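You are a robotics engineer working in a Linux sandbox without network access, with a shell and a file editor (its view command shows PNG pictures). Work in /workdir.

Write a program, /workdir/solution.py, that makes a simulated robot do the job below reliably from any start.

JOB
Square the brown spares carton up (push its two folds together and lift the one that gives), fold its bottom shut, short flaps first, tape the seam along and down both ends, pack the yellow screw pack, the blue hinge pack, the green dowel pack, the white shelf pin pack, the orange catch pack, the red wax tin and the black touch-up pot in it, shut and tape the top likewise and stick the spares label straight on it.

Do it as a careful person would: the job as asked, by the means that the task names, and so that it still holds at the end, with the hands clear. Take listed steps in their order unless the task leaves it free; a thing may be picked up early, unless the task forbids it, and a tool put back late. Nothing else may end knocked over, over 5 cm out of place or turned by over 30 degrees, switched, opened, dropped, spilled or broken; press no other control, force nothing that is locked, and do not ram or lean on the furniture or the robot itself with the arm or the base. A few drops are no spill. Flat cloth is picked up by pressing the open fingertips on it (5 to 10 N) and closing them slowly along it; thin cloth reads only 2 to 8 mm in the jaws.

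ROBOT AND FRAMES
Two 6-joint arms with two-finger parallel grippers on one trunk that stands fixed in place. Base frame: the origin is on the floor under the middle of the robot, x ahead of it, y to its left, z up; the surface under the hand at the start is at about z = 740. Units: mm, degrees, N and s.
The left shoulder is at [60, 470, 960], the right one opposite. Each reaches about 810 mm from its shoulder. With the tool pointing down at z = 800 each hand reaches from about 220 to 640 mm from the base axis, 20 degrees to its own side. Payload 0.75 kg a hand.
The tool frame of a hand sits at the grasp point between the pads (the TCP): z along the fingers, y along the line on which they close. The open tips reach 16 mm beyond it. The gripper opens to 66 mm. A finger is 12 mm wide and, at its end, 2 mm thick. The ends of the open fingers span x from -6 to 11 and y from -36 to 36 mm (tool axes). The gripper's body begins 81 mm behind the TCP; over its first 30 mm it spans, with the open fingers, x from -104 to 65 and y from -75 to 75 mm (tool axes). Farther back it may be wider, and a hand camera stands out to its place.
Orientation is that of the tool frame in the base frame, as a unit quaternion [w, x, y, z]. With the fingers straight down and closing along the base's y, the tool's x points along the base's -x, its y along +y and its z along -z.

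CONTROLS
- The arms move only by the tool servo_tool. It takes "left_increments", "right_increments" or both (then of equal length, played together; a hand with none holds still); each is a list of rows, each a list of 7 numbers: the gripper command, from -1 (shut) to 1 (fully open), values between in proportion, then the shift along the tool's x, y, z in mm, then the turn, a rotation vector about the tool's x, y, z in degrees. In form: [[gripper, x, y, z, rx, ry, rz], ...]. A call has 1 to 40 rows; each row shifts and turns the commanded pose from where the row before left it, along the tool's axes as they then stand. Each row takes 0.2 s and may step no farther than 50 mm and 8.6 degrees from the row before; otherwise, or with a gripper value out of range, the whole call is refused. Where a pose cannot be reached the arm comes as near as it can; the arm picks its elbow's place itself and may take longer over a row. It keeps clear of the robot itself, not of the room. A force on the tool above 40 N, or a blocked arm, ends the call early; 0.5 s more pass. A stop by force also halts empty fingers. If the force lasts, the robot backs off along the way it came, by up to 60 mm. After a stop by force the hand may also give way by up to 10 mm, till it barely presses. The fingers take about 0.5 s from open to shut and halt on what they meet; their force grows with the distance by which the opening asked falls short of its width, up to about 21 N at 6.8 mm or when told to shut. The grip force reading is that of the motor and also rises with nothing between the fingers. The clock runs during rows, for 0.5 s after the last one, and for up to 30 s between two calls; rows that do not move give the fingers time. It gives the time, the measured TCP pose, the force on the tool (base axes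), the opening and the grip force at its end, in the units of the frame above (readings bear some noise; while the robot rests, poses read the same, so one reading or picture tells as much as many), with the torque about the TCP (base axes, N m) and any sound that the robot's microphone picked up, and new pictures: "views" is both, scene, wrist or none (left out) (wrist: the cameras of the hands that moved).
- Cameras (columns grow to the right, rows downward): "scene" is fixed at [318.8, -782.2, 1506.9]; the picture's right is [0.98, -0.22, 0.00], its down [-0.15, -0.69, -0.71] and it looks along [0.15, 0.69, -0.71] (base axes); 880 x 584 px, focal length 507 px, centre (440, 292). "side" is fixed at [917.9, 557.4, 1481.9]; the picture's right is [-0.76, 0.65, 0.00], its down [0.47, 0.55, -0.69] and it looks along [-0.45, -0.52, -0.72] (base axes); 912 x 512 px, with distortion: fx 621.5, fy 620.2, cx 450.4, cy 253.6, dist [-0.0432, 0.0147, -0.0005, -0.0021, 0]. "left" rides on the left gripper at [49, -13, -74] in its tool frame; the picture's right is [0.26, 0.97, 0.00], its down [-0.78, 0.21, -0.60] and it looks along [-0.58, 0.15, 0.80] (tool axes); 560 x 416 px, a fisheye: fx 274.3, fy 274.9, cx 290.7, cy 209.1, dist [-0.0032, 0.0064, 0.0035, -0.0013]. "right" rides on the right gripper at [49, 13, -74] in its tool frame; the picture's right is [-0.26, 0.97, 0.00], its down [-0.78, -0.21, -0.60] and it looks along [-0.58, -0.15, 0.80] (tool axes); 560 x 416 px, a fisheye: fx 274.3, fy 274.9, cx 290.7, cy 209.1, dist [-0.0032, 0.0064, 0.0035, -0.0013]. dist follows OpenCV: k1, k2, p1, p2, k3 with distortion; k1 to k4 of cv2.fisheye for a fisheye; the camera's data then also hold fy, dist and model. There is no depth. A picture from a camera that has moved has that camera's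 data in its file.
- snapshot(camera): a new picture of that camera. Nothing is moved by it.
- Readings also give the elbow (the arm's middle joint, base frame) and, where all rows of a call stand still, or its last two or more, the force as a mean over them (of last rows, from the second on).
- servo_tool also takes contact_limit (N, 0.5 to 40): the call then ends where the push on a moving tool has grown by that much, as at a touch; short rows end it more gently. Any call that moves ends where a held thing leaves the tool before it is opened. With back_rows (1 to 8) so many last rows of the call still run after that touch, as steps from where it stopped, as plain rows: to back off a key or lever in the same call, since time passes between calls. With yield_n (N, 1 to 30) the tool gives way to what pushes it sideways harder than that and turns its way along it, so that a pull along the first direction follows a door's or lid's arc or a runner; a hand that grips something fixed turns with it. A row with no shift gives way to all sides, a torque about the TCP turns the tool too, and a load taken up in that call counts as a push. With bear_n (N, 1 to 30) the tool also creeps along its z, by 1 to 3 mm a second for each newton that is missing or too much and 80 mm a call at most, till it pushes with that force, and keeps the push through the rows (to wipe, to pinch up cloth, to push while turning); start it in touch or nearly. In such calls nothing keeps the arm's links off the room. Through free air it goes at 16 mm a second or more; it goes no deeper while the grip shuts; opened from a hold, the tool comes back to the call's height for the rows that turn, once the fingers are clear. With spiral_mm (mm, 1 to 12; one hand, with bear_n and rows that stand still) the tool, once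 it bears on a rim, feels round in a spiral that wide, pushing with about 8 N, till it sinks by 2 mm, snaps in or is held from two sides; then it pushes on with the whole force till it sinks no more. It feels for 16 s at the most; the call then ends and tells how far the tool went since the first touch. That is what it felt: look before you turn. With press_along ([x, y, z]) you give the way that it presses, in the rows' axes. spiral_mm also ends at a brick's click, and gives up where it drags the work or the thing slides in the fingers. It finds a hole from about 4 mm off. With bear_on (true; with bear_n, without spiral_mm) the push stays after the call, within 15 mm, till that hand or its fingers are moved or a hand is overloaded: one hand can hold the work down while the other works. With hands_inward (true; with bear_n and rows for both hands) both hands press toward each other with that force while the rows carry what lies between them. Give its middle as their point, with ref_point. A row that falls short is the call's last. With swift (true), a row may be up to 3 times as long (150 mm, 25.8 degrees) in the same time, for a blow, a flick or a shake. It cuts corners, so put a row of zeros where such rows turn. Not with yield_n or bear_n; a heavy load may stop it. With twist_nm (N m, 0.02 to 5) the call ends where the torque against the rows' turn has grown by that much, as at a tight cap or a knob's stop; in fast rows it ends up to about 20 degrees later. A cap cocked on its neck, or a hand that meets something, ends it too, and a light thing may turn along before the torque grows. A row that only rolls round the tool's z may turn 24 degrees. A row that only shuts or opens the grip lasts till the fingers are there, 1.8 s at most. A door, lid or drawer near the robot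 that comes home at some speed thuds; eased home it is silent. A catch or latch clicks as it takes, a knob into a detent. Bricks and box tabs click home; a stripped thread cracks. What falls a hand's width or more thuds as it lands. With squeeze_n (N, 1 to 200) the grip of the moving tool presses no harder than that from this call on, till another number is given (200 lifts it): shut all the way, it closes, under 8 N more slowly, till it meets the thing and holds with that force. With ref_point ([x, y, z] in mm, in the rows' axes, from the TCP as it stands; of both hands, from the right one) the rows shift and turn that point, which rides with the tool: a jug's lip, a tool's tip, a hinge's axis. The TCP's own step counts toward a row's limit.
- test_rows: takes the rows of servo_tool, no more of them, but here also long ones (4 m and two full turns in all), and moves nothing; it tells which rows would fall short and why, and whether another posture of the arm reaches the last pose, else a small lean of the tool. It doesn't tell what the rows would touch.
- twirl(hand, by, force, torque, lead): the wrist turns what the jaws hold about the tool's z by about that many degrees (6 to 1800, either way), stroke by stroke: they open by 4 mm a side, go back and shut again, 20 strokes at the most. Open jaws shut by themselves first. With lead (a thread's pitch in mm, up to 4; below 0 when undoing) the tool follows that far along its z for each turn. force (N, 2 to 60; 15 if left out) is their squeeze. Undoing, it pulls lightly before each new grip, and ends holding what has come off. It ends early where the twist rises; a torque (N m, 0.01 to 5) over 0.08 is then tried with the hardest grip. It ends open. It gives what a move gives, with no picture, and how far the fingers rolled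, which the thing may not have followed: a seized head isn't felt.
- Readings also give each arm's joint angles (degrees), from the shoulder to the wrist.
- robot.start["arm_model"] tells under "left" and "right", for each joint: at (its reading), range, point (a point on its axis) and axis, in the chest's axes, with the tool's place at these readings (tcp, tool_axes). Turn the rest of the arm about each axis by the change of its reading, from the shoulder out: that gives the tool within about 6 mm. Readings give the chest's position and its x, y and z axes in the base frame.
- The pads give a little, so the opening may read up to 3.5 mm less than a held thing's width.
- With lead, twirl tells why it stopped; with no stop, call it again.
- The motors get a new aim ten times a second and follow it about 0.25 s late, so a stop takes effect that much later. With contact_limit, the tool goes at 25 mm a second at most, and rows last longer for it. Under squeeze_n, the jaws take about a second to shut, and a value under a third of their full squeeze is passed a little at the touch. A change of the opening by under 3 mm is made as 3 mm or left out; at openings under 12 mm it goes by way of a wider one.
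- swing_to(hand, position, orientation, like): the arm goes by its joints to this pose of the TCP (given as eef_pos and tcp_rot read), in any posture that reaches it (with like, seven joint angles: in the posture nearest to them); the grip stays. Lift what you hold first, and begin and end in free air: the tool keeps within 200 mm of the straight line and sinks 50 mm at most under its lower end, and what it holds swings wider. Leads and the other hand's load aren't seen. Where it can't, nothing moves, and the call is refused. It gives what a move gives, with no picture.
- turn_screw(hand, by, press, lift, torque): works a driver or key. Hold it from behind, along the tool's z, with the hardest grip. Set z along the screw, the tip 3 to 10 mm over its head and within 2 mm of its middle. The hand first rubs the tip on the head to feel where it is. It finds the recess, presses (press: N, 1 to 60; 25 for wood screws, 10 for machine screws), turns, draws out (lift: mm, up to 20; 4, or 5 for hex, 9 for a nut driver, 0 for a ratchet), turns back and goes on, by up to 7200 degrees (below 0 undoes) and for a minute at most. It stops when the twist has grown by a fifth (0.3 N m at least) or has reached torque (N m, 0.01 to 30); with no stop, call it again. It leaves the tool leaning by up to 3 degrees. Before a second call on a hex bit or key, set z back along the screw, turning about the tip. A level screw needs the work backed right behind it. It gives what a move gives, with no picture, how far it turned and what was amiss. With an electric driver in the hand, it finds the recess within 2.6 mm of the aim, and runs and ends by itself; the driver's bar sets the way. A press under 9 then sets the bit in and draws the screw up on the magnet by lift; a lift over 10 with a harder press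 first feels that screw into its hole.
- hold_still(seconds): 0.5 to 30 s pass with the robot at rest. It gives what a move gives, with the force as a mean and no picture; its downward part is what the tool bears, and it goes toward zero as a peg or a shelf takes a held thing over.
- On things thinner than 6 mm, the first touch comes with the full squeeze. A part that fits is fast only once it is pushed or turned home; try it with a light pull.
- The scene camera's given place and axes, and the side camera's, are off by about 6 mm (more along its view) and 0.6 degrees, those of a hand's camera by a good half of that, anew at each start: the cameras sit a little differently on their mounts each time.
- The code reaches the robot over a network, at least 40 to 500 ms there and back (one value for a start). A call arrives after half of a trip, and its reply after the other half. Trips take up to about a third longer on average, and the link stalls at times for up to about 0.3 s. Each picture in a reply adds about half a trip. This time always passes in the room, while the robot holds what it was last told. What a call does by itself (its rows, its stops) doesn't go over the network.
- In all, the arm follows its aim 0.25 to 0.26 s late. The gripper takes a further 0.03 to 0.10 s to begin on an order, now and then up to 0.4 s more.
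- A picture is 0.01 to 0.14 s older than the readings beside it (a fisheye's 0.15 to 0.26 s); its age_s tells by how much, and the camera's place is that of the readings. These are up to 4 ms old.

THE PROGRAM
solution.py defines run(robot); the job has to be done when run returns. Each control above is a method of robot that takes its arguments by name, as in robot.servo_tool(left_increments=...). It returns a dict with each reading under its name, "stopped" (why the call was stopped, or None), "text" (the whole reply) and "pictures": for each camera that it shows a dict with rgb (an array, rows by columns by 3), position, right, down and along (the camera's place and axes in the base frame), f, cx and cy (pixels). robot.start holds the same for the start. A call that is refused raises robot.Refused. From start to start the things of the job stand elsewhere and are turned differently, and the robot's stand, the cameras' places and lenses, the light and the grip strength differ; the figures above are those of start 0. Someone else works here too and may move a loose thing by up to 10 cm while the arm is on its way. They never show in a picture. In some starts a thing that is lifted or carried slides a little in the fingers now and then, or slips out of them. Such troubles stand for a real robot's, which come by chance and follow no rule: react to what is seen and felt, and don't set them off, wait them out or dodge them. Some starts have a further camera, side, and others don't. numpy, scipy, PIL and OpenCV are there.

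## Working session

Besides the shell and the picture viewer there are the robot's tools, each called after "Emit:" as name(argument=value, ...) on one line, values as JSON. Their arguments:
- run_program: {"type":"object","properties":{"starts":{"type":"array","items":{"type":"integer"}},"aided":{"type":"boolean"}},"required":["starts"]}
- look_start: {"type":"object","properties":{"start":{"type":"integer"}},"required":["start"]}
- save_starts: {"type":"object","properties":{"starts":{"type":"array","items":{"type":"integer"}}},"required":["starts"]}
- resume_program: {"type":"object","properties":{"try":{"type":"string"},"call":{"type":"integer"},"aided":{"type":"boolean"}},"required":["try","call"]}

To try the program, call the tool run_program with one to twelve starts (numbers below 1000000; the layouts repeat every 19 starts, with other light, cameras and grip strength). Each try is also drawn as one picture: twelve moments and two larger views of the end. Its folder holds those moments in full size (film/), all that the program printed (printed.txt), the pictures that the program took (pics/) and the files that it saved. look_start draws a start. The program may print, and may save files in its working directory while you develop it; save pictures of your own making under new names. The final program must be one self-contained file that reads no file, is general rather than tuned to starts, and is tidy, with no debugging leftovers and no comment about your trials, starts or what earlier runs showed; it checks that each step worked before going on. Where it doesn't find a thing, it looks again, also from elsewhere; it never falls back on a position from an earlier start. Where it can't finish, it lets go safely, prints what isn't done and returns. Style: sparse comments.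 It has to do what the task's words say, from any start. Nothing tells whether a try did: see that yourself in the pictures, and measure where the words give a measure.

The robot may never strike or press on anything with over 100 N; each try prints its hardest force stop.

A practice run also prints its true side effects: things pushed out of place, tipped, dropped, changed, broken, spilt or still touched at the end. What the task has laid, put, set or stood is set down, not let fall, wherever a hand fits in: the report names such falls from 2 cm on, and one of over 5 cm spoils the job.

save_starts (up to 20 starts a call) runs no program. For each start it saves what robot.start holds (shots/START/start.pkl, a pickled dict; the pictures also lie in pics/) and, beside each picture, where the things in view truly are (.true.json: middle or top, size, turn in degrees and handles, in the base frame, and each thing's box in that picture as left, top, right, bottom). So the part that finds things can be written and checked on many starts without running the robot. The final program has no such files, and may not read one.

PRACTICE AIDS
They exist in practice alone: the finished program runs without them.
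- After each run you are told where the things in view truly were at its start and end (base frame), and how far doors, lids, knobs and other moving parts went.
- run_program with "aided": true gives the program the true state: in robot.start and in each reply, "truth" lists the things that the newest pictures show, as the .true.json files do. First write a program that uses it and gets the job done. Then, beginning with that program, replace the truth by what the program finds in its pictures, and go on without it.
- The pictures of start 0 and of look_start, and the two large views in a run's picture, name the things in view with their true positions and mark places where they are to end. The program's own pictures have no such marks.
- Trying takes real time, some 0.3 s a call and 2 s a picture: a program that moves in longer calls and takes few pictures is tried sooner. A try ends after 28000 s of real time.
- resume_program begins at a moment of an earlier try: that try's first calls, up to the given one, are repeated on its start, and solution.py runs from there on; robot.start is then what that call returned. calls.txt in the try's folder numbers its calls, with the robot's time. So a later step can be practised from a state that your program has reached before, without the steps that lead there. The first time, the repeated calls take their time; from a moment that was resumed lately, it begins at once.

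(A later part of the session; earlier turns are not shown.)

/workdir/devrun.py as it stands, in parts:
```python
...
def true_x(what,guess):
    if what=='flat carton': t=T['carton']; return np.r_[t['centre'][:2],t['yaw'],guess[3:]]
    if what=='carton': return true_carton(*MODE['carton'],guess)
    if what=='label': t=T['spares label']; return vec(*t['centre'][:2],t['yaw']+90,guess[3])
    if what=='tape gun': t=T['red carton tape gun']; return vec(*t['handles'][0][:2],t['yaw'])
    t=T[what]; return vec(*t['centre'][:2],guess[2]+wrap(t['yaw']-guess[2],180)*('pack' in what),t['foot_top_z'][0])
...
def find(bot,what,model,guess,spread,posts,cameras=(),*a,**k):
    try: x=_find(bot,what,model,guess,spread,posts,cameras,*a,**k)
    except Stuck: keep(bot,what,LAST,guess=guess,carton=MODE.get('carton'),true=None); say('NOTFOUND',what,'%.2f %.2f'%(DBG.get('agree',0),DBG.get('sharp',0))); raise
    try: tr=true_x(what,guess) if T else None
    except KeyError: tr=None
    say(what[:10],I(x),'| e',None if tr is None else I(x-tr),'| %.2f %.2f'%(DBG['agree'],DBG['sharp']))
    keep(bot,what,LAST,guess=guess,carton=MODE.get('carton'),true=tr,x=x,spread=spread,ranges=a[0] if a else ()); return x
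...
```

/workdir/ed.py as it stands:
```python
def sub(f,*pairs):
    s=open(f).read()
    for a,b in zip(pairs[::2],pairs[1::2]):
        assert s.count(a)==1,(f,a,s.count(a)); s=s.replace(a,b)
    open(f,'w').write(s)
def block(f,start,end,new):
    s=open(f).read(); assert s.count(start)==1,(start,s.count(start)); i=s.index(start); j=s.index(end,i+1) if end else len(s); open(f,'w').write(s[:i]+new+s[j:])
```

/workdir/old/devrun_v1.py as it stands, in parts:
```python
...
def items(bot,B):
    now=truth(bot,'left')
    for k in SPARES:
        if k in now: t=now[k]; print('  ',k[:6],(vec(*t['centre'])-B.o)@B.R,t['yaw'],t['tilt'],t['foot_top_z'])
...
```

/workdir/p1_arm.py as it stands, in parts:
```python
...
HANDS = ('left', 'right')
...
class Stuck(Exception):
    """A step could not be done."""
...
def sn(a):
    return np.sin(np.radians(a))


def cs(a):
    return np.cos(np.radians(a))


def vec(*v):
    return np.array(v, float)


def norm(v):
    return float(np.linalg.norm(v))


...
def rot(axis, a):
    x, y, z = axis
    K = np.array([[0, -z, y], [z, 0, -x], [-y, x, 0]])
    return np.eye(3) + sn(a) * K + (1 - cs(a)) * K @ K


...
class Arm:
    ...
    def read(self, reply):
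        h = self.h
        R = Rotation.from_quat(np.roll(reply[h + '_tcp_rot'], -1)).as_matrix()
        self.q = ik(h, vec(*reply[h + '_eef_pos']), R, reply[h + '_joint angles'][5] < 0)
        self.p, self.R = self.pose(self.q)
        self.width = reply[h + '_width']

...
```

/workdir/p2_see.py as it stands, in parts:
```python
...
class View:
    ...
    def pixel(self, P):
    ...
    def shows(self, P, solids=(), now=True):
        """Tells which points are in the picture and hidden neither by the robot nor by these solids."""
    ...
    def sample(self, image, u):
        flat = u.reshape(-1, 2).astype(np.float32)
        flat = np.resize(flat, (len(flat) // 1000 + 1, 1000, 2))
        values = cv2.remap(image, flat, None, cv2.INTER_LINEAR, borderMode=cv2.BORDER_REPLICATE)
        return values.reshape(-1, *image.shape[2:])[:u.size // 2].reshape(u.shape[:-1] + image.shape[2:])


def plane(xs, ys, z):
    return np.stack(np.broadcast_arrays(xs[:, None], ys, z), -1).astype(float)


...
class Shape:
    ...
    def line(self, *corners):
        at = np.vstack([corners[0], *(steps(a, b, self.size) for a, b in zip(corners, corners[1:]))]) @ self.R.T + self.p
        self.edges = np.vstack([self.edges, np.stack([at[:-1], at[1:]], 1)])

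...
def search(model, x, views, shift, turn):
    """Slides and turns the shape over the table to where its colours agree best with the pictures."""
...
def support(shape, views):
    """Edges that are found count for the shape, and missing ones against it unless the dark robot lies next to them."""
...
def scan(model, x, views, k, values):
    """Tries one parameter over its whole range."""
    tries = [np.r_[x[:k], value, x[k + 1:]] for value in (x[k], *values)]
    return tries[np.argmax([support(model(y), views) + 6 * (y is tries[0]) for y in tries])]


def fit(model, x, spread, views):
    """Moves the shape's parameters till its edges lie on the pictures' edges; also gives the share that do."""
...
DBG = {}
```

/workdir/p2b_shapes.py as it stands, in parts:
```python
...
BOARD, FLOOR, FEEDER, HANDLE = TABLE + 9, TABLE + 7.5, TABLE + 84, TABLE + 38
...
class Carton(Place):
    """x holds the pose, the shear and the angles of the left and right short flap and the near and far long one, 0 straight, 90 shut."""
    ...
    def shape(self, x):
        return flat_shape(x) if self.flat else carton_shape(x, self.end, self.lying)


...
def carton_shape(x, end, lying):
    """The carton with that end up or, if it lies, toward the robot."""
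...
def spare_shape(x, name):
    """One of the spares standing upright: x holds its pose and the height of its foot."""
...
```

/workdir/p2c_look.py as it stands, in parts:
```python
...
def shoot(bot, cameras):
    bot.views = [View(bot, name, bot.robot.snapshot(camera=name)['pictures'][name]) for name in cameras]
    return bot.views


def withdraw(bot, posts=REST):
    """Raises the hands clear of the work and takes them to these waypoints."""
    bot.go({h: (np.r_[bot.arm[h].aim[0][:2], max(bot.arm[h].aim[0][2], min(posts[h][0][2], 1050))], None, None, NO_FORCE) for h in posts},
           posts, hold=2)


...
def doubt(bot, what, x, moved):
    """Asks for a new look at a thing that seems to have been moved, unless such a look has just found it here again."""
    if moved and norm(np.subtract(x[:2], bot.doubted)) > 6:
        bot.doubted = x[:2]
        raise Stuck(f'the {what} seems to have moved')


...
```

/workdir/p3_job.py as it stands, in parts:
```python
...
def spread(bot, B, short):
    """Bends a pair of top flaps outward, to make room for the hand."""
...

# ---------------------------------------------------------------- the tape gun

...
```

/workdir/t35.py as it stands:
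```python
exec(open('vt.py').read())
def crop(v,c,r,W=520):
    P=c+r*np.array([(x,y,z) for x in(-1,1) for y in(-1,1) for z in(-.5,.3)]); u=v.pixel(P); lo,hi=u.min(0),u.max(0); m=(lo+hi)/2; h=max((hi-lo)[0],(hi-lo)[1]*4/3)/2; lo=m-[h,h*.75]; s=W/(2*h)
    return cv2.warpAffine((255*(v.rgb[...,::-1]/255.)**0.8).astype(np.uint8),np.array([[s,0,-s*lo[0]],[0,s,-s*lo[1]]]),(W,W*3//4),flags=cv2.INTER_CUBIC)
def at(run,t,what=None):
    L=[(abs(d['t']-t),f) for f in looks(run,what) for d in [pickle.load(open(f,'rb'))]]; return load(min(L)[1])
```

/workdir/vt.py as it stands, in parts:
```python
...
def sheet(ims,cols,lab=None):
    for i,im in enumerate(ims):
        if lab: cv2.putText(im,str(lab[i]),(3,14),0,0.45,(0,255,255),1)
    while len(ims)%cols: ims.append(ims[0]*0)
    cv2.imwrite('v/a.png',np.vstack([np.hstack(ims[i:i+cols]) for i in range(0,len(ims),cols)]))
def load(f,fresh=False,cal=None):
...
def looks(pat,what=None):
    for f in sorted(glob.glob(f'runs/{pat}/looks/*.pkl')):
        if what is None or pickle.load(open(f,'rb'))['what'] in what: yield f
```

View /workdir/v/a.png

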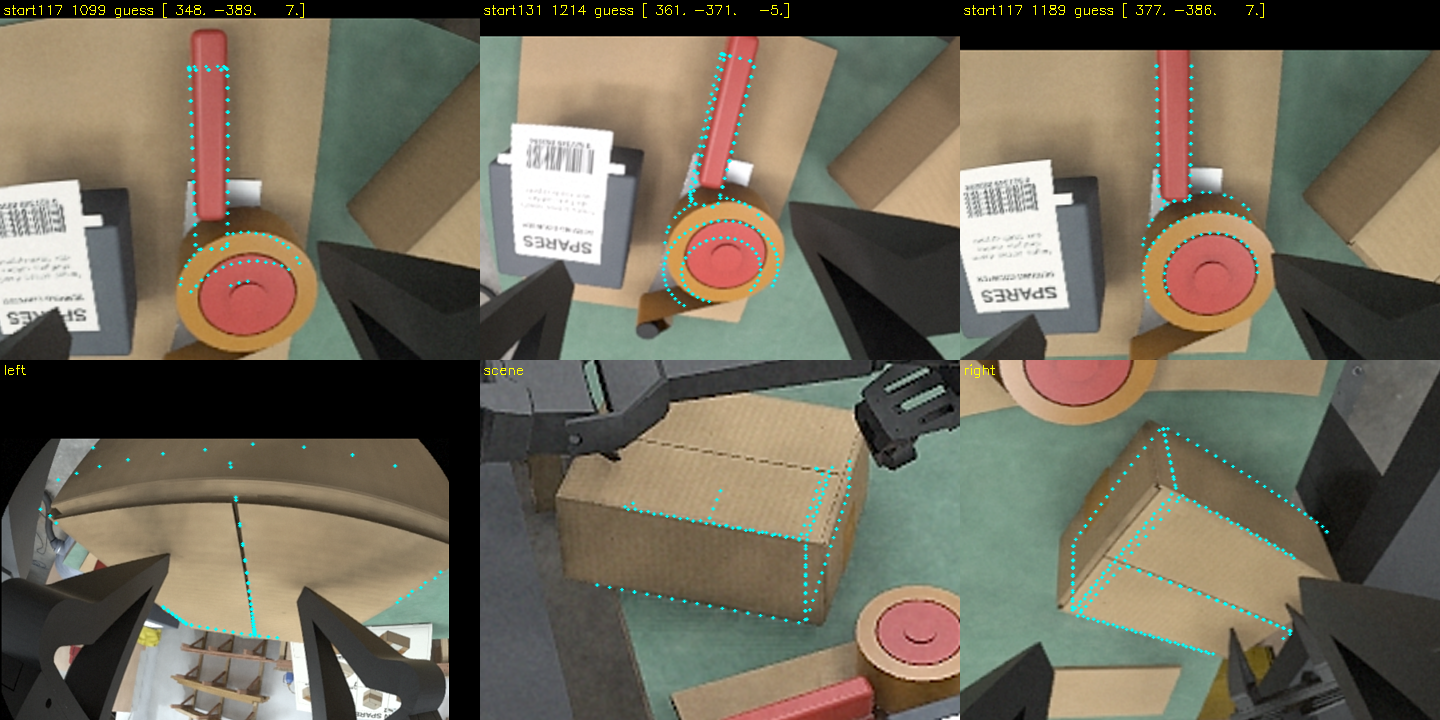

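```bash
cd /workdir; export OMP_NUM_THREADS=1; awk '($1>510 && $1<560)||($1>862 && $1<905)' runs/070_start125/trace.txt | grep " tape " | sed 's/^\([0-9.]*\) tape \(.\{0,38\}\)[^|]*|/\1 \2/' | cut -c1-150; python - <<'E'
exec(open('t35.py').read())
ims=[];lab=[]
bot,views,d=at('070_start125',599,['taped']); C=Carton(d['guess'],*d['carton'])
for v in views:
    if v.name=='left': ims.append(crop(v,C.at(-110,0,-30),100,400)); lab.append('125 '+v.name)
for t in (700,916):
  bot,views,d=at('070_start123',t,['spares'])
  for v in views: ims.append(cv2.resize((255*(v.rgb[...,::-1]/255.)**0.8).astype(np.uint8),(400,300))); lab.append('123 %d'%d['t'])
  for n in ('white shelf pin pack',): print(search(lambda x: spare_shape(x, n), (440, 320, -90, BOARD), views, 280, 90), search(lambda x: spare_shape(x, n), (432, 247, -93, BOARD), views, 8, 3))
sheet(ims,3,lab)
E
```

```text
510.8 bot.move('left', steady(B, 3), steady( l [394.4 -59.2 945.6] miss [-0.7 -2.2  4.2] F [-3, 4, 15] w 0.0  
513.0 roll((-106, 14, -6, -1.2, -7))  r [ 314.1  -77.8 1180.5] miss [-0.2  4.1 -3. ] F [7, 8, 8] w 21.9 rip 
515.3 roll((-112, 14, -6, 0, -2), (-116, 24, r [ 307.6  -75.2 1195.4] miss [0.9 2.2 2. ] F [-6, -11, -13] w 21.9  
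526.7 roll((-130, 24, 18), (-142, 16, 34))  r [ 136.8   22.8 1167.7] miss [-0.8  2.3  2.6] F [3, -10, -8] w 21.9  
533.0 roll((-152, 0, 46), (-154, -24, 53))  r [  70.    63.2 1076.6] miss [0.1 3.3 0.4] F [7, -16, -8] w 21.9  
535.6 a, low = bear(-134, -18, 53, 3), -45 i r [  85.5   53.3 1080.8] miss [-4.1  4.8 -5. ] F [-9, 21, -4] w 22.8 rip 
537.5 roll((a, -30, 53, 3, -1))  r [  87.1   52.2 1074.6] miss [-1.4  3.1  2.4] F [-4, 4, 0] w 22.8  
540.1 roll((a, low, 53, 3, -1))  r [  87.5   51.8 1043.1] miss [-1.   2.7  1.8] F [-4, 3, 0] w 22.8  
543.0 roll((a, low, 45, 3, 0))  r [ 108.2   39.2 1063.7] miss [-4.6  4.3 -2.5] F [-8, 13, -3] w 22.8  
546.0 roll((a, low, 35, 2, 0))  r [ 137.3   22.2 1089.2] miss [-6.7  5.5  0.8] F [-7, 15, 0] w 22.8 snap 
862.1 bot.move('left', steady(B, 3), steady( l [398.4 -64.8 945.7] miss [ 0.4 -1.1  4.3] F [-4, 7, 14] w 0.0  
864.3 roll((-106, 14, -6, -1.2, -7))  r [ 313.6  -87.6 1181.5] miss [-2.4  2.9 -3.3] F [7, 7, 6] w 21.6 rip 
866.6 roll((-112, 14, -6, 0, -2), (-116, 24, r [ 309.4  -85.2 1196.1] miss [1.  0.8 1.4] F [-5, -8, -12] w 21.6  
878.0 roll((-130, 24, 18), (-142, 16, 34))  r [ 138.7   14.  1168.9] miss [-1.3 -0.3  3.3] F [3, -12, -10] w 21.6  
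884.3 roll((-152, 0, 46), (-154, -24, 53))  r [  71.4   54.2 1078.7] miss [-1.   0.   2.1] F [0, 1, -2] w 21.6  
886.9 a, low = bear(-134, -18, 53, 3), -45 i r [  87.7   43.6 1084.4] miss [-4.2  1.  -1.9] F [-8, 15, -4] w 22.8 rip 
888.8 roll((a, -30, 53, 3, -1))  r [  88.3   43.1 1074. ] miss [-2.6 -0.1  1.3] F [-5, 5, 0] w 22.8 rip 
891.4 roll((a, low, 53, 3, -1))  r [  89.    42.9 1046.1] miss [-1.9 -0.3  4.4] F [-4, 3, 0] w 22.8  
894.2 roll((a, low, 45, 3, 0))  r [ 110.2   30.7 1066. ] miss [-5.   1.8 -0.7] F [-9, 15, -3] w 22.8  
897.3 roll((a, low, 35, 2, 0))  r [ 139.1   13.6 1090.6] miss [-7.4  3.1  1.5] F [-6, 11, -3] w 22.8 snap 
(array([ 713.2,  117.4, -180. ,  749. ]), np.float64(0.2994560717067795)) (array([433., 245., -93., 749.]), np.float64(0.8340538793208873))
(array([432.4, 245.2, -94.5, 749. ]), np.float64(0.8620683348392841)) (array([433., 245., -93., 749.]), np.float64(0.8592550475021288))
```

View /workdir/v/a.png

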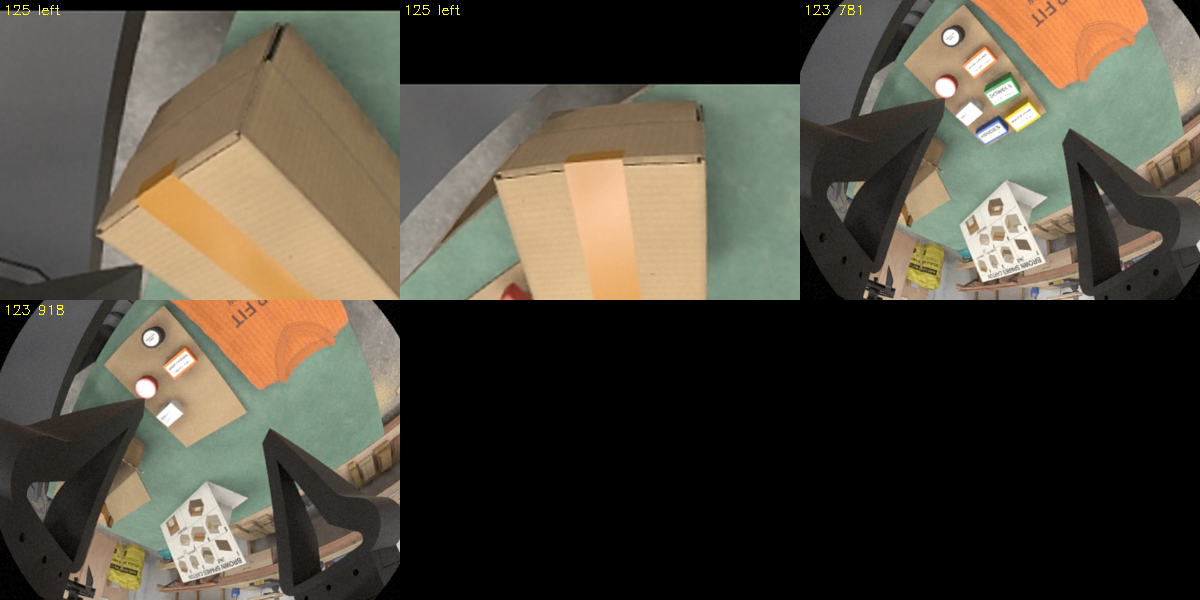

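```bash
cd /workdir; export OMP_NUM_THREADS=1; cat > t40.py <<'E'
"tail lengths"
exec(open('vt.py').read())
out={}
for f in looks(sys.argv[1],['taped']):
    bot,views,d=load(f); C=Carton(d['guess'],*d['carton']); solids=C.shape(np.r_[C.pose,[90]*5]).solids; r=[]
    for s in (-1,1):
        zs=np.arange(5,76,2); P=np.array([[C.at(125*s,b,-z) for b in (-42,-11,11,42)] for z in zs]); c=np.full(len(P),-1.)
        for v in views:
            t=v.sample(v.tones,v.pixel(P))*(.5,1,1); st=np.linalg.norm(t[:,1:3]-t[:,::3],axis=-1).min(1); c=np.where(v.shows(P,solids).all(1),np.maximum(c,st),c)
        bad=np.flatnonzero(c<0.5*np.median(c[2:8])); r.append(int(zs[bad[0]])*(1 if c[bad[0]]>=0 else -1) if len(bad) else 99)
        if np.median(c[2:8])<0.1: r[-1]=0
    out.setdefault(C.end,[]).append('%s:%d/%d'%(f.split('/')[1][9:],*r))
for k,v in out.items(): print(k,*v)
E
python t40.py '070_*'; python t40.py '066_*'
cat > t41.py <<'E'
"errors of find() on saved looks"
exec(open('vt.py').read())
if len(sys.argv)>3: exec(open(sys.argv[3]).read())
from multiprocessing import Pool
def one(f):
    bot,views,d=load(f); w=d['what']
    if d.get('true') is None or 'spread' not in d: return None
    model=(lambda x:carton_shape(x,*d['carton'])) if w=='carton' else flat_shape if w=='flat carton' else lying_gun if w=='tape gun' else label_shape if w=='label' else partial(spare_shape,name=w)
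    if NOSIDE: views=[v for v in views if v.name!='side']
    t=time.process_time(); x,agree,sharp=best_match(model,d['guess'],d['spread'],views,d['ranges'])
    return f,w,d['step'][1][:6],x-d['true'],d['x']-d['true'],agree,sharp,time.process_time()-t
NOSIDE=True
F=[f for p in sys.argv[1].split() for f in looks(p,sys.argv[2].split(','))]
with Pool(2) as p: R=[r for r in p.map(one,F) if r]
G={}
for r in R: G.setdefault((r[1],r[2]),[]).append(r)
for k,rs in G.items():
    e=np.array([norm(r[3][:2]) for r in rs]); print(k,len(rs),'xy med %.1f'%np.median(e),'worst',[(r[0].split('/')[1][1:].replace('_start',':'),r[0][-7:-4],round(norm(r[3][:2])),round(norm(r[4][:2]))) for r in sorted(rs,key=lambda r:-norm(r[3][:2]))[:3] if norm(r[3][:2])>7],'min score %.2f'%min(r[5]*r[6] for r in rs),'cpu %.1f'%max(r[7] for r in rs))
E
cat > v/m1.py <<'E'
def best_match(model,guess,spread,views,ranges):
    def place(x, shift, turn):
        y = search(model, x, views, shift, turn * (spread[2] > 0))[0]
        starts = [x, y] + [y + np.pad(rot(Z, y[2] + a)[:2, 0] * 16, (0, len(y) - 2)) for a in (0, 90, 180, 270)]
        return max((fit(model, s, spread[:3], views)[0] for s in starts), key=lambda x: support(model(x), views))
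    def match(shift,turn):
        x = y = place(guess, shift, turn)
        for k, values in ranges:
            y = scan(model, y, views, k, values)
        if (y != x).any():
            x = place(y, 24, 6)
        x, sharp = fit(model, x, spread, views)
        return x, search(model, x, views, 4, 0)[1], sharp
    return max((match(*a) for a in ((24,6),(150,40))),key=lambda m:m[1]*m[2])
E
time python t41.py '070_*' 'tape gun,carton' v/m1.py
```

```text
bottom 114:53/57 116:57/57 117:35/57 119:57/57 120:57/55 121:53/53 123:55/57 125:19/53 125:19/53 125:19/53 125:35/53 127:59/55 128:55/57 130:33/57 131:53/57
top 114:99/99 116:99/99 117:19/99 117:19/99 117:99/99 119:99/99 120:99/99 121:99/99 123:99/99 125:99/99 127:99/99 128:99/99 130:99/99 131:0/37 131:99/99
bottom 1:53/55 10:57/59 11:51/55 12:57/57 13:37/55 15:57/55 16:53/57 17:55/57 4:53/57 7:53/55 8:35/55 9:35/57
top 10:99/99 12:99/99 15:99/99 4:99/99 7:99/99
('carton', 'square') 13 xy med 2.9 worst [('70:117', '005', 16, 16)] min score 0.35 cpu 4.3
('carton', 'stand') 25 xy med 3.3 worst [] min score 0.43 cpu 4.1
('carton', 'short_') 26 xy med 2.6 worst [] min score 0.46 cpu 4.5
('carton', 'to_tap') 24 xy med 2.4 worst [] min score 0.39 cpu 2.5
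('carton', 'seal') 64 xy med 2.8 worst [('70:120', '011', 7, 7), ('70:130', '009', 7, 7), ('70:120', '042', 7, 7)] min score 0.36 cpu 5.8
('tape gun', 'seal') 29 xy med 1.9 worst [('70:125', '023', 292, 292)] min score 0.33 cpu 1.1
('carton', 'turn_o') 24 xy med 3.2 worst [('70:123', '019', 9, 9)] min score 0.36 cpu 2.3
('carton', 'spread') 24 xy med 2.8 worst [] min score 0.49 cpu 2.7
('carton', 'look_a') 12 xy med 2.9 worst [] min score 0.48 cpu 2.0
('carton', 'press_') 12 xy med 2.4 worst [] min score 0.43 cpu 1.8
('carton', 'yellow') 2 xy med 2.8 worst [] min score 0.64 cpu 3.5
('carton', 'fetch_') 1 xy med 2.8 worst [] min score 0.51 cpu 4.4
('carton', 'green ') 1 xy med 2.7 worst [] min score 0.64 cpu 3.4
('carton', 'white ') 1 xy med 4.6 worst [] min score 0.51 cpu 3.0
('carton', 'orange') 1 xy med 2.6 worst [] min score 0.58 cpu 4.4
real	4m53.438s
user	9m22.793s
sys	0m2.977s
```

```bash
cd /workdir; export OMP_NUM_THREADS=1; python - <<'E'
exec(open('t35.py').read())
ims=[];lab=[]
for run,t in (('070_start117',600),('070_start130',600),('066_start13',600),('070_start125',950),('070_start114',600),('070_start117',1347),('070_start117',1566),('070_start131',1536)):
    bot,views,d=at(run,t,['taped']); C=Carton(d['guess'],*d['carton'])
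    v=[v for v in views if v.name=='left'][0]
    P=C.o+plane(np.arange(-60,60,0.4),np.arange(0,-100,-0.4),0)@np.array([C.b,Z,C.a])-125*C.a
    im=v.sample(v.rgb,v.pixel(P)).transpose(1,0,2)[...,::-1]; im=(255*(im/255.)**0.7).astype(np.uint8).copy()
    for z in (25,50,75): cv2.line(im,(0,int(z/0.4)),(12,int(z/0.4)),(0,0,255))
    ims.append(im); lab.append(run[4:]+' '+C.end)
sheet(ims,4,lab)
E
```

```text
(no output)
```

View /workdir/v/a.png

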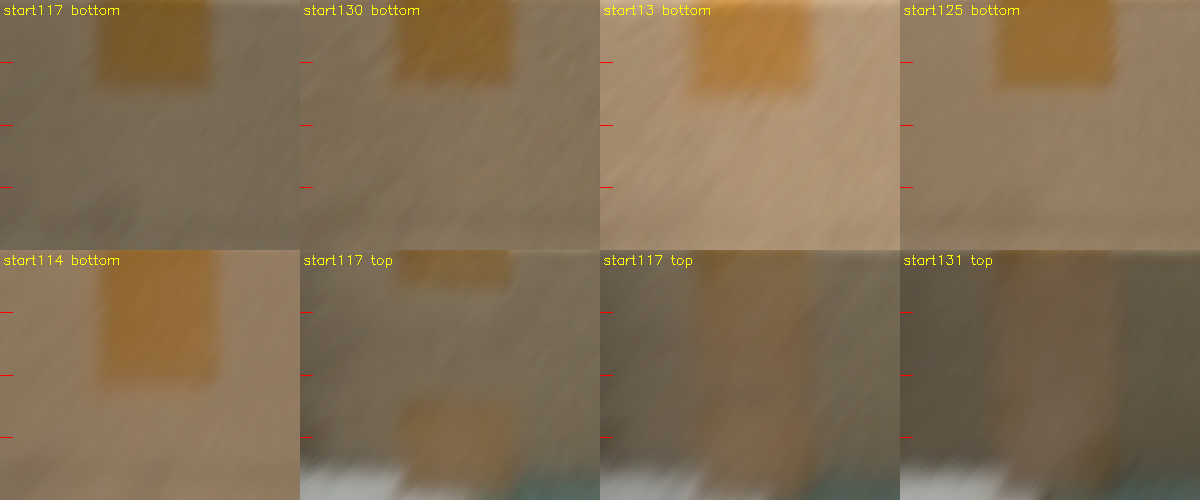

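```bash
cd /workdir; export OMP_NUM_THREADS=1; python - <<'E'
exec(open('t35.py').read())
best=[]
for f in list(looks('070_*',['tour']))[:6]:
    bot,views,d=load(f); c=vec(740,130,800)
    for v in views:
        if v.name in HANDS and v.shows(c[None])[0]: best.append((norm(v.p-c),f,v))
best.sort(key=lambda b:b[0]); ims=[crop(b[2],vec(740,130,810),110,640) for b in best[:40:20]]
sheet(ims,2)
E
```

```text
(no output)
```

View /workdir/v/a.png

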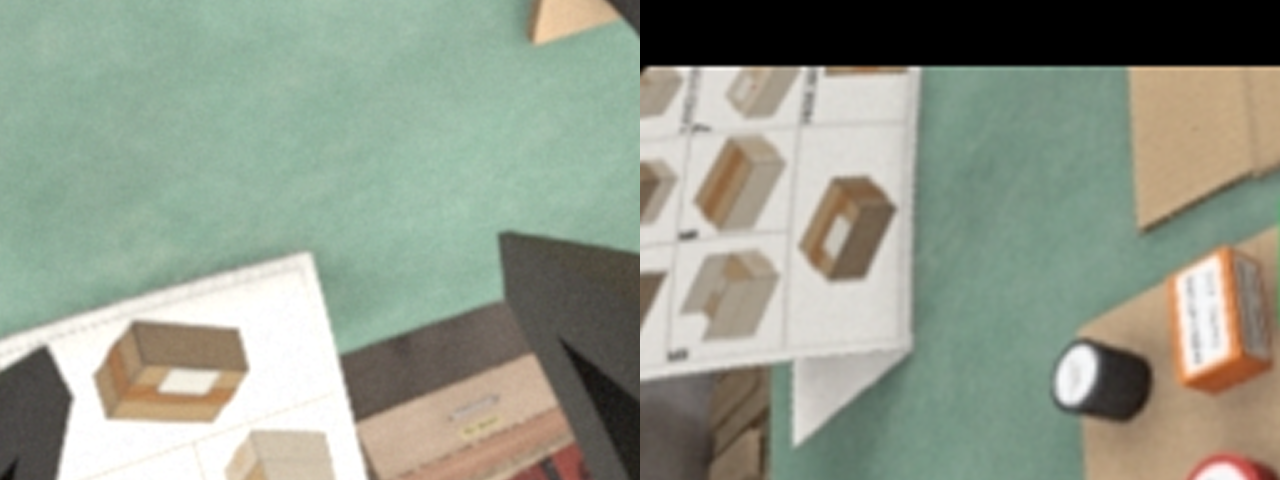

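```bash
cd /workdir; export OMP_NUM_THREADS=1; cat > t42.py <<'E'
"finishing wall: pry, miss along a / b / z and rips"
import sys,glob,re,numpy as np,pickle
tails=dict(t.split(':') for t in sys.argv[2].split()) if len(sys.argv)>2 else {}
for d in sorted(glob.glob('runs/'+sys.argv[1])):
    s=d.split('start')[1]; L=[l for l in open(d+'/trace.txt') if ' tape ' in l]; i=[k for k,l in enumerate(L) if '(-152, 0, 46)' in l]
    G=[l for l in open(d+'/notes.txt') if ' grip ' in l]
    for k in i[:1]:
        w0=float(re.search(r'w (\S+)',L[k]).group(1)); out=[]
        for l in L[k+1:]:
            m=np.array(re.search(r'miss \[(.*?)\]',l).group(1).split(),float); out.append('%.1f(%.0f,%.0f,%.0f)%s'%(float(re.search(r' w (\S+)',l).group(1))-w0,m[0]*.87-m[1]*.5,m[0]*.5+m[1]*.87,m[2],'r'*('rip' in l)+'S'*('snap' in l)))
            if 'low, 35' in l: break
        print(s,tails.get(s,''),*out,'|',' '.join(G[2].split()[2:-2]))
E
python t42.py '070_*' '114:53 116:57 117:35 119:57 120:57 121:53 123:55 125:19 127:59 128:55 130:33 131:53'; python t42.py '066_*' '1:53 10:57 11:51 12:57 13:37 15:57 16:53 17:55 4:53 7:53 8:35 9:35'
```

```text
114 53 1.3(-5,1,-5)r 1.3(-3,1,-3) 1.3(-2,-1,3)r 1.3(-7,-1,-3) 1.3(-10,0,3)S | [-10.8 -8.2] 34.1 [-12.5 -7.8 34.4 -1.8]
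116 57 1.8(-3,-1,-6)r 1.8(-1,-1,0) 1.8(-1,-0,2)r 1.8(-6,-1,-3) 2.0(-9,-2,2)S | [-14.9 -6.9] 34.1 [-14. -10.6 33.2 -1.8]
117 35 0.9(-5,-0,-6)r 1.2(-3,-1,-0) 1.2(-3,-1,1) 1.2(-7,-2,-4) 1.2(-9,-1,1)S | [-14.2 -8. ] 35.1 [-13.8 -12. 35.5 -1.4]
119 57 1.5(-6,-1,-4)r 1.5(-4,-1,0) 1.5(-3,-1,2)r 1.5(-7,-0,-2) 1.5(-10,-1,3)S | [-10. -8.] 35.7 [-12. -7.5 34.3 -0.9]
120 57 1.7(-4,2,-6)r 1.7(-2,1,-3) 1.7(-2,0,1)r 1.7(-7,-0,-3) 1.7(-10,-0,2)S | [ -9.9 -11.8] 32.4 [-12. -6.8 33.8 -1.6]
121 53 2.0(-8,-1,4)r 2.0(-7,-2,4) 2.0(-8,-1,1)r 2.0(-12,-1,-2) 1.7(-17,-1,6)S | [-3.9 -0.6] 29.7 [-12.8 -10.1 30.6 -1.5]
123 55 1.5(-4,3,-5)r 1.6(-3,2,2) 1.6(-2,2,2)r 1.9(-5,2,-2) 2.0(-8,1,2)S | [-15.5 -5.8] 30.9 [-13.1 -9. 30.7 -1.1]
125 19 0.9(-6,2,-5)r 0.9(-3,2,2) 0.9(-2,2,2) 0.9(-6,1,-2) 0.9(-9,1,1)S | [-12.5 -6. ] 35.1 [-10.1 -7.2 34.8 -2. ]
127 59 1.1(-4,-0,-5)r 1.1(-2,-0,-1) 1.1(-1,-1,2)r 1.1(-6,-2,-3) 1.1(-9,-1,2)S | [-17.1 -5.9] 30.5 [-16. -9.9 29.2 -1.3]
128 55 1.3(-7,-0,-3)r 1.3(-5,-1,0) 1.3(-4,-1,4)r 1.3(-9,-0,-0) 1.3(-12,-2,3)S | [-11.3 -10.3] 34.4 [-14.2 -8.2 35. -0.8]
130 33 1.9(-4,-1,-5)r 1.9(-1,-0,-0) 1.9(-1,0,0) 1.9(-5,0,-4) 1.9(-10,-1,2)S | [-11. -3.1] 39.7 [-12.8 -7.2 38.3 -1.4]
131 53 1.1(-4,-1,-4)r 1.4(-1,-2,1) 1.4(-1,-2,3)r 1.4(-6,-1,-1) 1.4(-7,-2,4)S | [ -9. -11.] 32.8 [ -9.1 -11.8 34. -1. ]
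1 53 1.1(-5,-3,-4)r 1.1(-3,-3,1) 1.1(-3,-2,3)r 1.1(-7,-2,-1) 1.1(-10,-2,3)S | [-12.1 -5.2] 37.2 [-12.9 -4.4 36.1 -1.9]
10 57 1.6(-6,-0,-3)r 1.6(-3,-1,3) 1.6(-3,-1,4)r 1.6(-8,-0,-2) 1.6(-12,-2,4)S | [-12.7 -5. ] 37.2 [-17.5 -7.9 36.4 -1.1]
11 51 1.3(-6,1,-4)r 1.3(-5,1,-4) 1.3(-3,0,2)r 1.3(-7,1,-3) 1.3(-10,0,2)S | [-10.3 -8.8] 35.7 [-10.8 -6.6 36. -1.6]
12 57 1.1(-6,0,-4)r 1.1(-3,0,0) 1.1(-3,0,2)r 1.1(-6,1,-2) 1.1(-10,1,3)S | [-8.6 -8. ] 36.1 [-12.8 -8.1 35.3 -1.3]
13 37 1.7(-4,1,-2)r 1.7(-2,-0,3) 1.7(-2,-1,2) 1.8(-6,0,-1) 1.7(-8,0,4)S | [-15.2 1.7] 43.0 [-18.7 1.8 42.6 -0.8]
15 57 1.1(-5,-4,-4)r 1.1(-3,-5,1) 1.1(-3,-4,3)r 1.1(-7,-3,-2) 1.1(-9,-4,3)S | [-10.1 -7.9] 33.8 [-11.4 -9.7 34.2 -1.3]
16 53 1.2(-7,-1,-5)r 1.2(-5,-2,1) 1.2(-4,-2,3)r 1.2(-8,-1,-3) 1.2(-12,-2,3)S | [-7.1 -4. ] 36.0 [-10.4 -5.1 35.3 -1.8]
17 55 1.4(-5,-2,-6)r 1.4(-3,-3,1) 1.4(-3,-2,1)r 1.4(-6,-2,-3) 1.4(-9,-3,3)S | [ -7.6 -11.9] 32.7 [-10.6 -10.9 33.7 -1.4]
4 53 1.5(-5,2,-4)r 1.8(-3,1,-2) 1.8(-2,0,4)r 1.8(-7,0,-1) 1.5(-10,-1,4)S | [-10.2 -3.9] 30.6 [-12.9 -5.1 30.2 -1.4]
7 53 1.2(-5,1,-4)r 1.2(-1,0,2) 1.2(-3,-0,4)r 1.2(-7,0,-2) 1.2(-9,-1,2)S | [-9.6 -2.6] 33.5 [-9. -9.2 33.7 -2.1]
8 35 1.2(-7,-0,-3)r 1.4(-4,-2,1) 1.4(-3,-1,4) 1.6(-8,-1,-2) 1.4(-10,-1,3)S | [-13.4 -3. ] 37.3 [-13.3 -7.5 37.4 -1.3]
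9 35 1.7(-3,-0,-3)r 1.7(-1,-1,2) 1.7(-0,-1,3) 1.7(-5,-1,-1) 1.7(-8,-1,4)S | [-11.6 -9. ] 34.4 [-13. -8. 34.9 -1.9]
```

```bash
cd /workdir; sed -i 's/for k in i\[:1\]/for k in (i[-1:] if len(sys.argv)==2 else i[:1])/' t42.py; python t42.py '070_*' | cut -d'|' -f1; grep -h "lay_label" runs/070_*/trace.txt | grep "nip(P, -60" | sed 's/.*miss/miss/' | cut -c1-50 | paste - - - ; grep -h " label " runs/070_*/notes.txt | grep " 845 " | cut -c1-60 | paste - -
```

```text
114  1.0(-4,-1,-6)r 1.0(-2,-2,-0) 1.2(-1,-2,0)r 1.2(-6,-2,-3) 1.2(-8,-1,-0)S 
116  1.6(-4,-1,-4)r 1.8(-1,-1,3) 1.8(-0,-1,2) 1.8(-5,-1,-1) 1.8(-6,-2,1)rS 
117  1.2(-4,-2,-4)r 1.2(-3,-2,1) 1.2(-2,-2,2)r 1.2(-7,-2,-2) 1.2(-8,-2,1)S 
119  1.5(-6,-1,-4)r 1.5(-4,-2,1) 1.5(-4,-1,1) 1.5(-8,-1,-3)rS 1.5(-9,0,-1)S 
120  2.0(-6,-2,-8)r 2.0(-5,-1,-1) 2.0(-5,-1,0)rS 2.0(-8,-2,-4) 2.0(-9,-2,-2)S 
121  1.5(-7,-1,-6)r 1.8(-5,-2,2) 1.8(-4,-3,4)r 1.8(-8,-1,-1) 1.8(-10,-1,2)S 
123  1.6(-3,-1,-4)r 1.7(-1,-2,2) 1.7(-1,-2,2) 1.7(-5,-2,-1)r 1.7(-6,-1,1)S 
125  1.4(-5,-3,-4)r 1.4(-3,-4,2)r 1.4(-2,-2,2)r 1.4(-6,-3,-1) 1.4(-7,-2,2)S 
127  1.5(-3,2,-4)r 1.5(-2,1,0) 1.5(-2,1,0)r 1.5(-5,1,-2) 1.5(-7,2,-0)S 
128  1.1(-7,-1,-5)r 1.2(-4,0,2) 1.2(-4,0,2) 1.2(-9,-0,-2)r 1.2(-9,1,1)S 
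130  1.9(-4,1,-4)r 1.9(-2,0,2) 1.9(-2,1,2) 2.2(-4,1,-1)rS 2.5(-6,2,2)S 
131  1.4(-7,-2,-6)r 1.4(-4,-3,2) 1.4(-4,-2,2)r 1.4(-8,-3,-2) 1.4(-8,-1,1)S 
miss [-0.1  0.9 -1.1] F [-1, -12, 3] w 15.0  	miss [-0.2  0.9 -0. ] F [-1, -12, 3] w 15.2  	miss [1.  0.2 0.8] F [0, -13, 3] w 15.4  
miss [ 1.  -0.6  0.4] F [-1, -11, 2] w 14.8  	miss [ 0.5 -0.7 -1.1] F [-1, -11, 3] w 15.1  	miss [-0.1 -0.7 -0.5] F [-2, -14, 2] w 15.0  
miss [ 0.1 -1.8 -1.4] F [-1, -11, 2] w 15.2  	miss [-0.6 -0.  -0.2] F [-1, -13, 2] w 15.0  	miss [-0.6 -1.1 -1.1] F [0, -12, 2] w 15.2  
miss [1.7 0.5 1.2] F [-2, -15, 2] w 15.0  	miss [-0.4 -0.3  0.1] F [-2, -12, 3] w 15.0  	miss [-0.4  0.8  1. ] F [-2, -12, 2] w 15.0  
1358 label 372 -89 -27 845 | e 0 0 0 0 | 0.92 0.70	1542 label 371 -78 -28 845 | e 3 0 0 0 | 0.97 0.86
1693 label 381 -89 -30 845 | e 3 0 0 0 | 0.89 0.86	1526 label 364 -96 -29 845 | e 1 -2 0 0 | 0.94 0.43
1490 label 376 -86 -30 845 | e -6 0 0 0 | 0.95 0.85	1501 label 407 -84 -33 845 | e 3 2 0 0 | 0.97 0.86
1543 label 375 -96 -28 845 | e -1 -2 0 0 | 0.97 0.82	1899 label 375 -74 -29 845 | e -2 0 -1 0 | 0.94 0.86
1606 label 370 -94 -28 845 | e -3 -1 0 0 | 0.97 0.65	1384 label 373 -71 -29 845 | e 0 0 0 0 | 0.97 0.86
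1466 label 371 -89 -27 845 | e -3 2 0 0 | 0.92 0.86	1674 label 385 -90 -32 845 | e 3 1 0 0 | 0.98 0.86
```

```bash
cd /workdir; export OMP_NUM_THREADS=1; cp p*.py old/ 2>/dev/null; python - <<'E'
from ed import *
block('p2c_look.py','def match(','def doubt(','''def place(model, x, spread, views, shift, turn):
    """Fits the pose from where it is expected, from where the colours put it and from round there; the best supported one wins."""
    y = search(model, x, views, shift, turn * (spread[2] > 0))[0]
    starts = x, y, *(np.r_[y[:2] + 16 * rot(Z, y[2] + a)[:2, 0], y[2:]] for a in (0, 90, 180, 270))
    return max((fit(model, start, spread[:3], views)[0] for start in starts), key=lambda x: support(model(x), views))


def match(model, guess, spread, views, shift, turn, ranges=()):
    """Gives how well the shape agrees with the pictures, in colours and edges, and its parameters."""
    x = y = place(model, guess, spread, views, shift, turn)
    for k, values in ranges:
        y = scan(model, y, views, k, values)
    if (y != x).any():
        x = place(model, y, spread, views, 24, 6)
    x, sharp = fit(model, x, spread, views)
    return search(model, x, views, 4, 0)[1] * sharp, tuple(x)


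def find(bot, what, model, guess, spread, posts, cameras=(), ranges=()):
    """Looks for a thing near where it should be and farther off, then from elsewhere."""
    for post in posts:
        with suppress(Stuck):
            withdraw(bot, post)
            views = shoot(bot, {*post, *cameras})
            score, x = max(match(model, guess, spread, views, shift, turn, ranges) for shift, turn in ((24, 6), (150, 40)))
            DBG.update(agree=score, sharp=0)
            if score > 0.27:
                return vec(*x)
    raise Stuck(f'the {what} was not found')


''')
E
cat > t43.py <<'E'
"confirm by support: margins for true poses and displaced guesses"
exec(open('vt.py').read())
from multiprocessing import Pool
def one(f):
    bot,views,d=load(f); w=d['what'][8:]; x=vec(*d['guess']); rng=np.random.default_rng(len(f)+int(d['t']))
    if w=='carton': model=Carton(x,*d['carton']).shape
    else: model=lying_gun if w=='tape gun' else label_shape if w=='label' else partial(spare_shape,name=w)
    spread=(8,8,4*(not w.startswith(('red','black')))); out=[]
    for k in (0,1):
        g=x.copy(); a=rng.uniform(0,360); g[:2]+=k*rng.uniform(20,100)*vec(cs(a),sn(a)); g[2]+=k*rng.uniform(-10,10)*(spread[2]>0)
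        h=fit(model,g,(3,3,spread[2]/2),views)[0]; y=place(model,g,spread,views,110,24); s0,s1=support(model(h),views),support(model(y),views)
        out+=[norm(y[:2]-g[:2]),s0,s1]
    return f,w if w in('carton','tape gun','label') else 'spare',out
F=[f for p in sys.argv[1].split() for f in looks(p) if pickle.load(open(f,'rb'))['what'].startswith('confirm')]
with Pool(2) as p: R=p.map(one,F)
pickle.dump(R,open('v/conf.pkl','wb'))
for w in ('carton','tape gun','label','spare'):
    r=[x for x in R if x[1]==w]; o=np.array([x[2] for x in r]); print(w,len(r),'s0 pct',np.percentile(o[:,1],[0,10,50]).round())
    print('  true pose, off>7:',[(x[0].split('/')[1][9:],*(round(v) for v in x[2][:3])) for x in r if x[2][0]>7])
    m=o[o[:,0]<=7]; i=np.argsort(m[:,5]-m[:,4])[:5]; print('  displaced, weakest:',m[i,3:].round().tolist())
E
time python t43.py '070_*'
```

```text
carton 20 s0 pct [40. 61. 88.]
  true pose, off>7: [('117', 12, 100, 113), ('121', 12, 77, 88)]
  displaced, weakest: [[10.0, -21.0, -4.0], [18.0, -35.0, -12.0], [10.0, -5.0, 21.0], [30.0, 37.0, 80.0], [66.0, -32.0, 12.0]]
tape gun 29 s0 pct [ 19.  61. 113.]
  true pose, off>7: [('117', 24, 46, 96), ('131', 18, 65, 126)]
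  displaced, weakest: [[51.0, -24.0, 23.0], [45.0, -37.0, 16.0], [62.0, 16.0, 72.0], [32.0, 12.0, 69.0], [32.0, -10.0, 62.0]]
label 12 s0 pct [24. 26. 40.]
  true pose, off>7: []
  displaced, weakest: [[87.0, -3.0, 25.0], [73.0, -6.0, 25.0], [57.0, -3.0, 28.0], [21.0, 5.0, 38.0], [57.0, -3.0, 36.0]]
spare 87 s0 pct [-35.  33.  50.]
  true pose, off>7: [('121', 83, -35, 19), ('130', 53, -14, 33)]
  displaced, weakest: [[100.0, -9.0, -0.0], [33.0, 0.0, 13.0], [38.0, -6.0, 10.0], [72.0, -5.0, 13.0], [109.0, -0.0, 20.0]]
real	1m14.763s
user	2m11.392s
sys	0m1.395s
```

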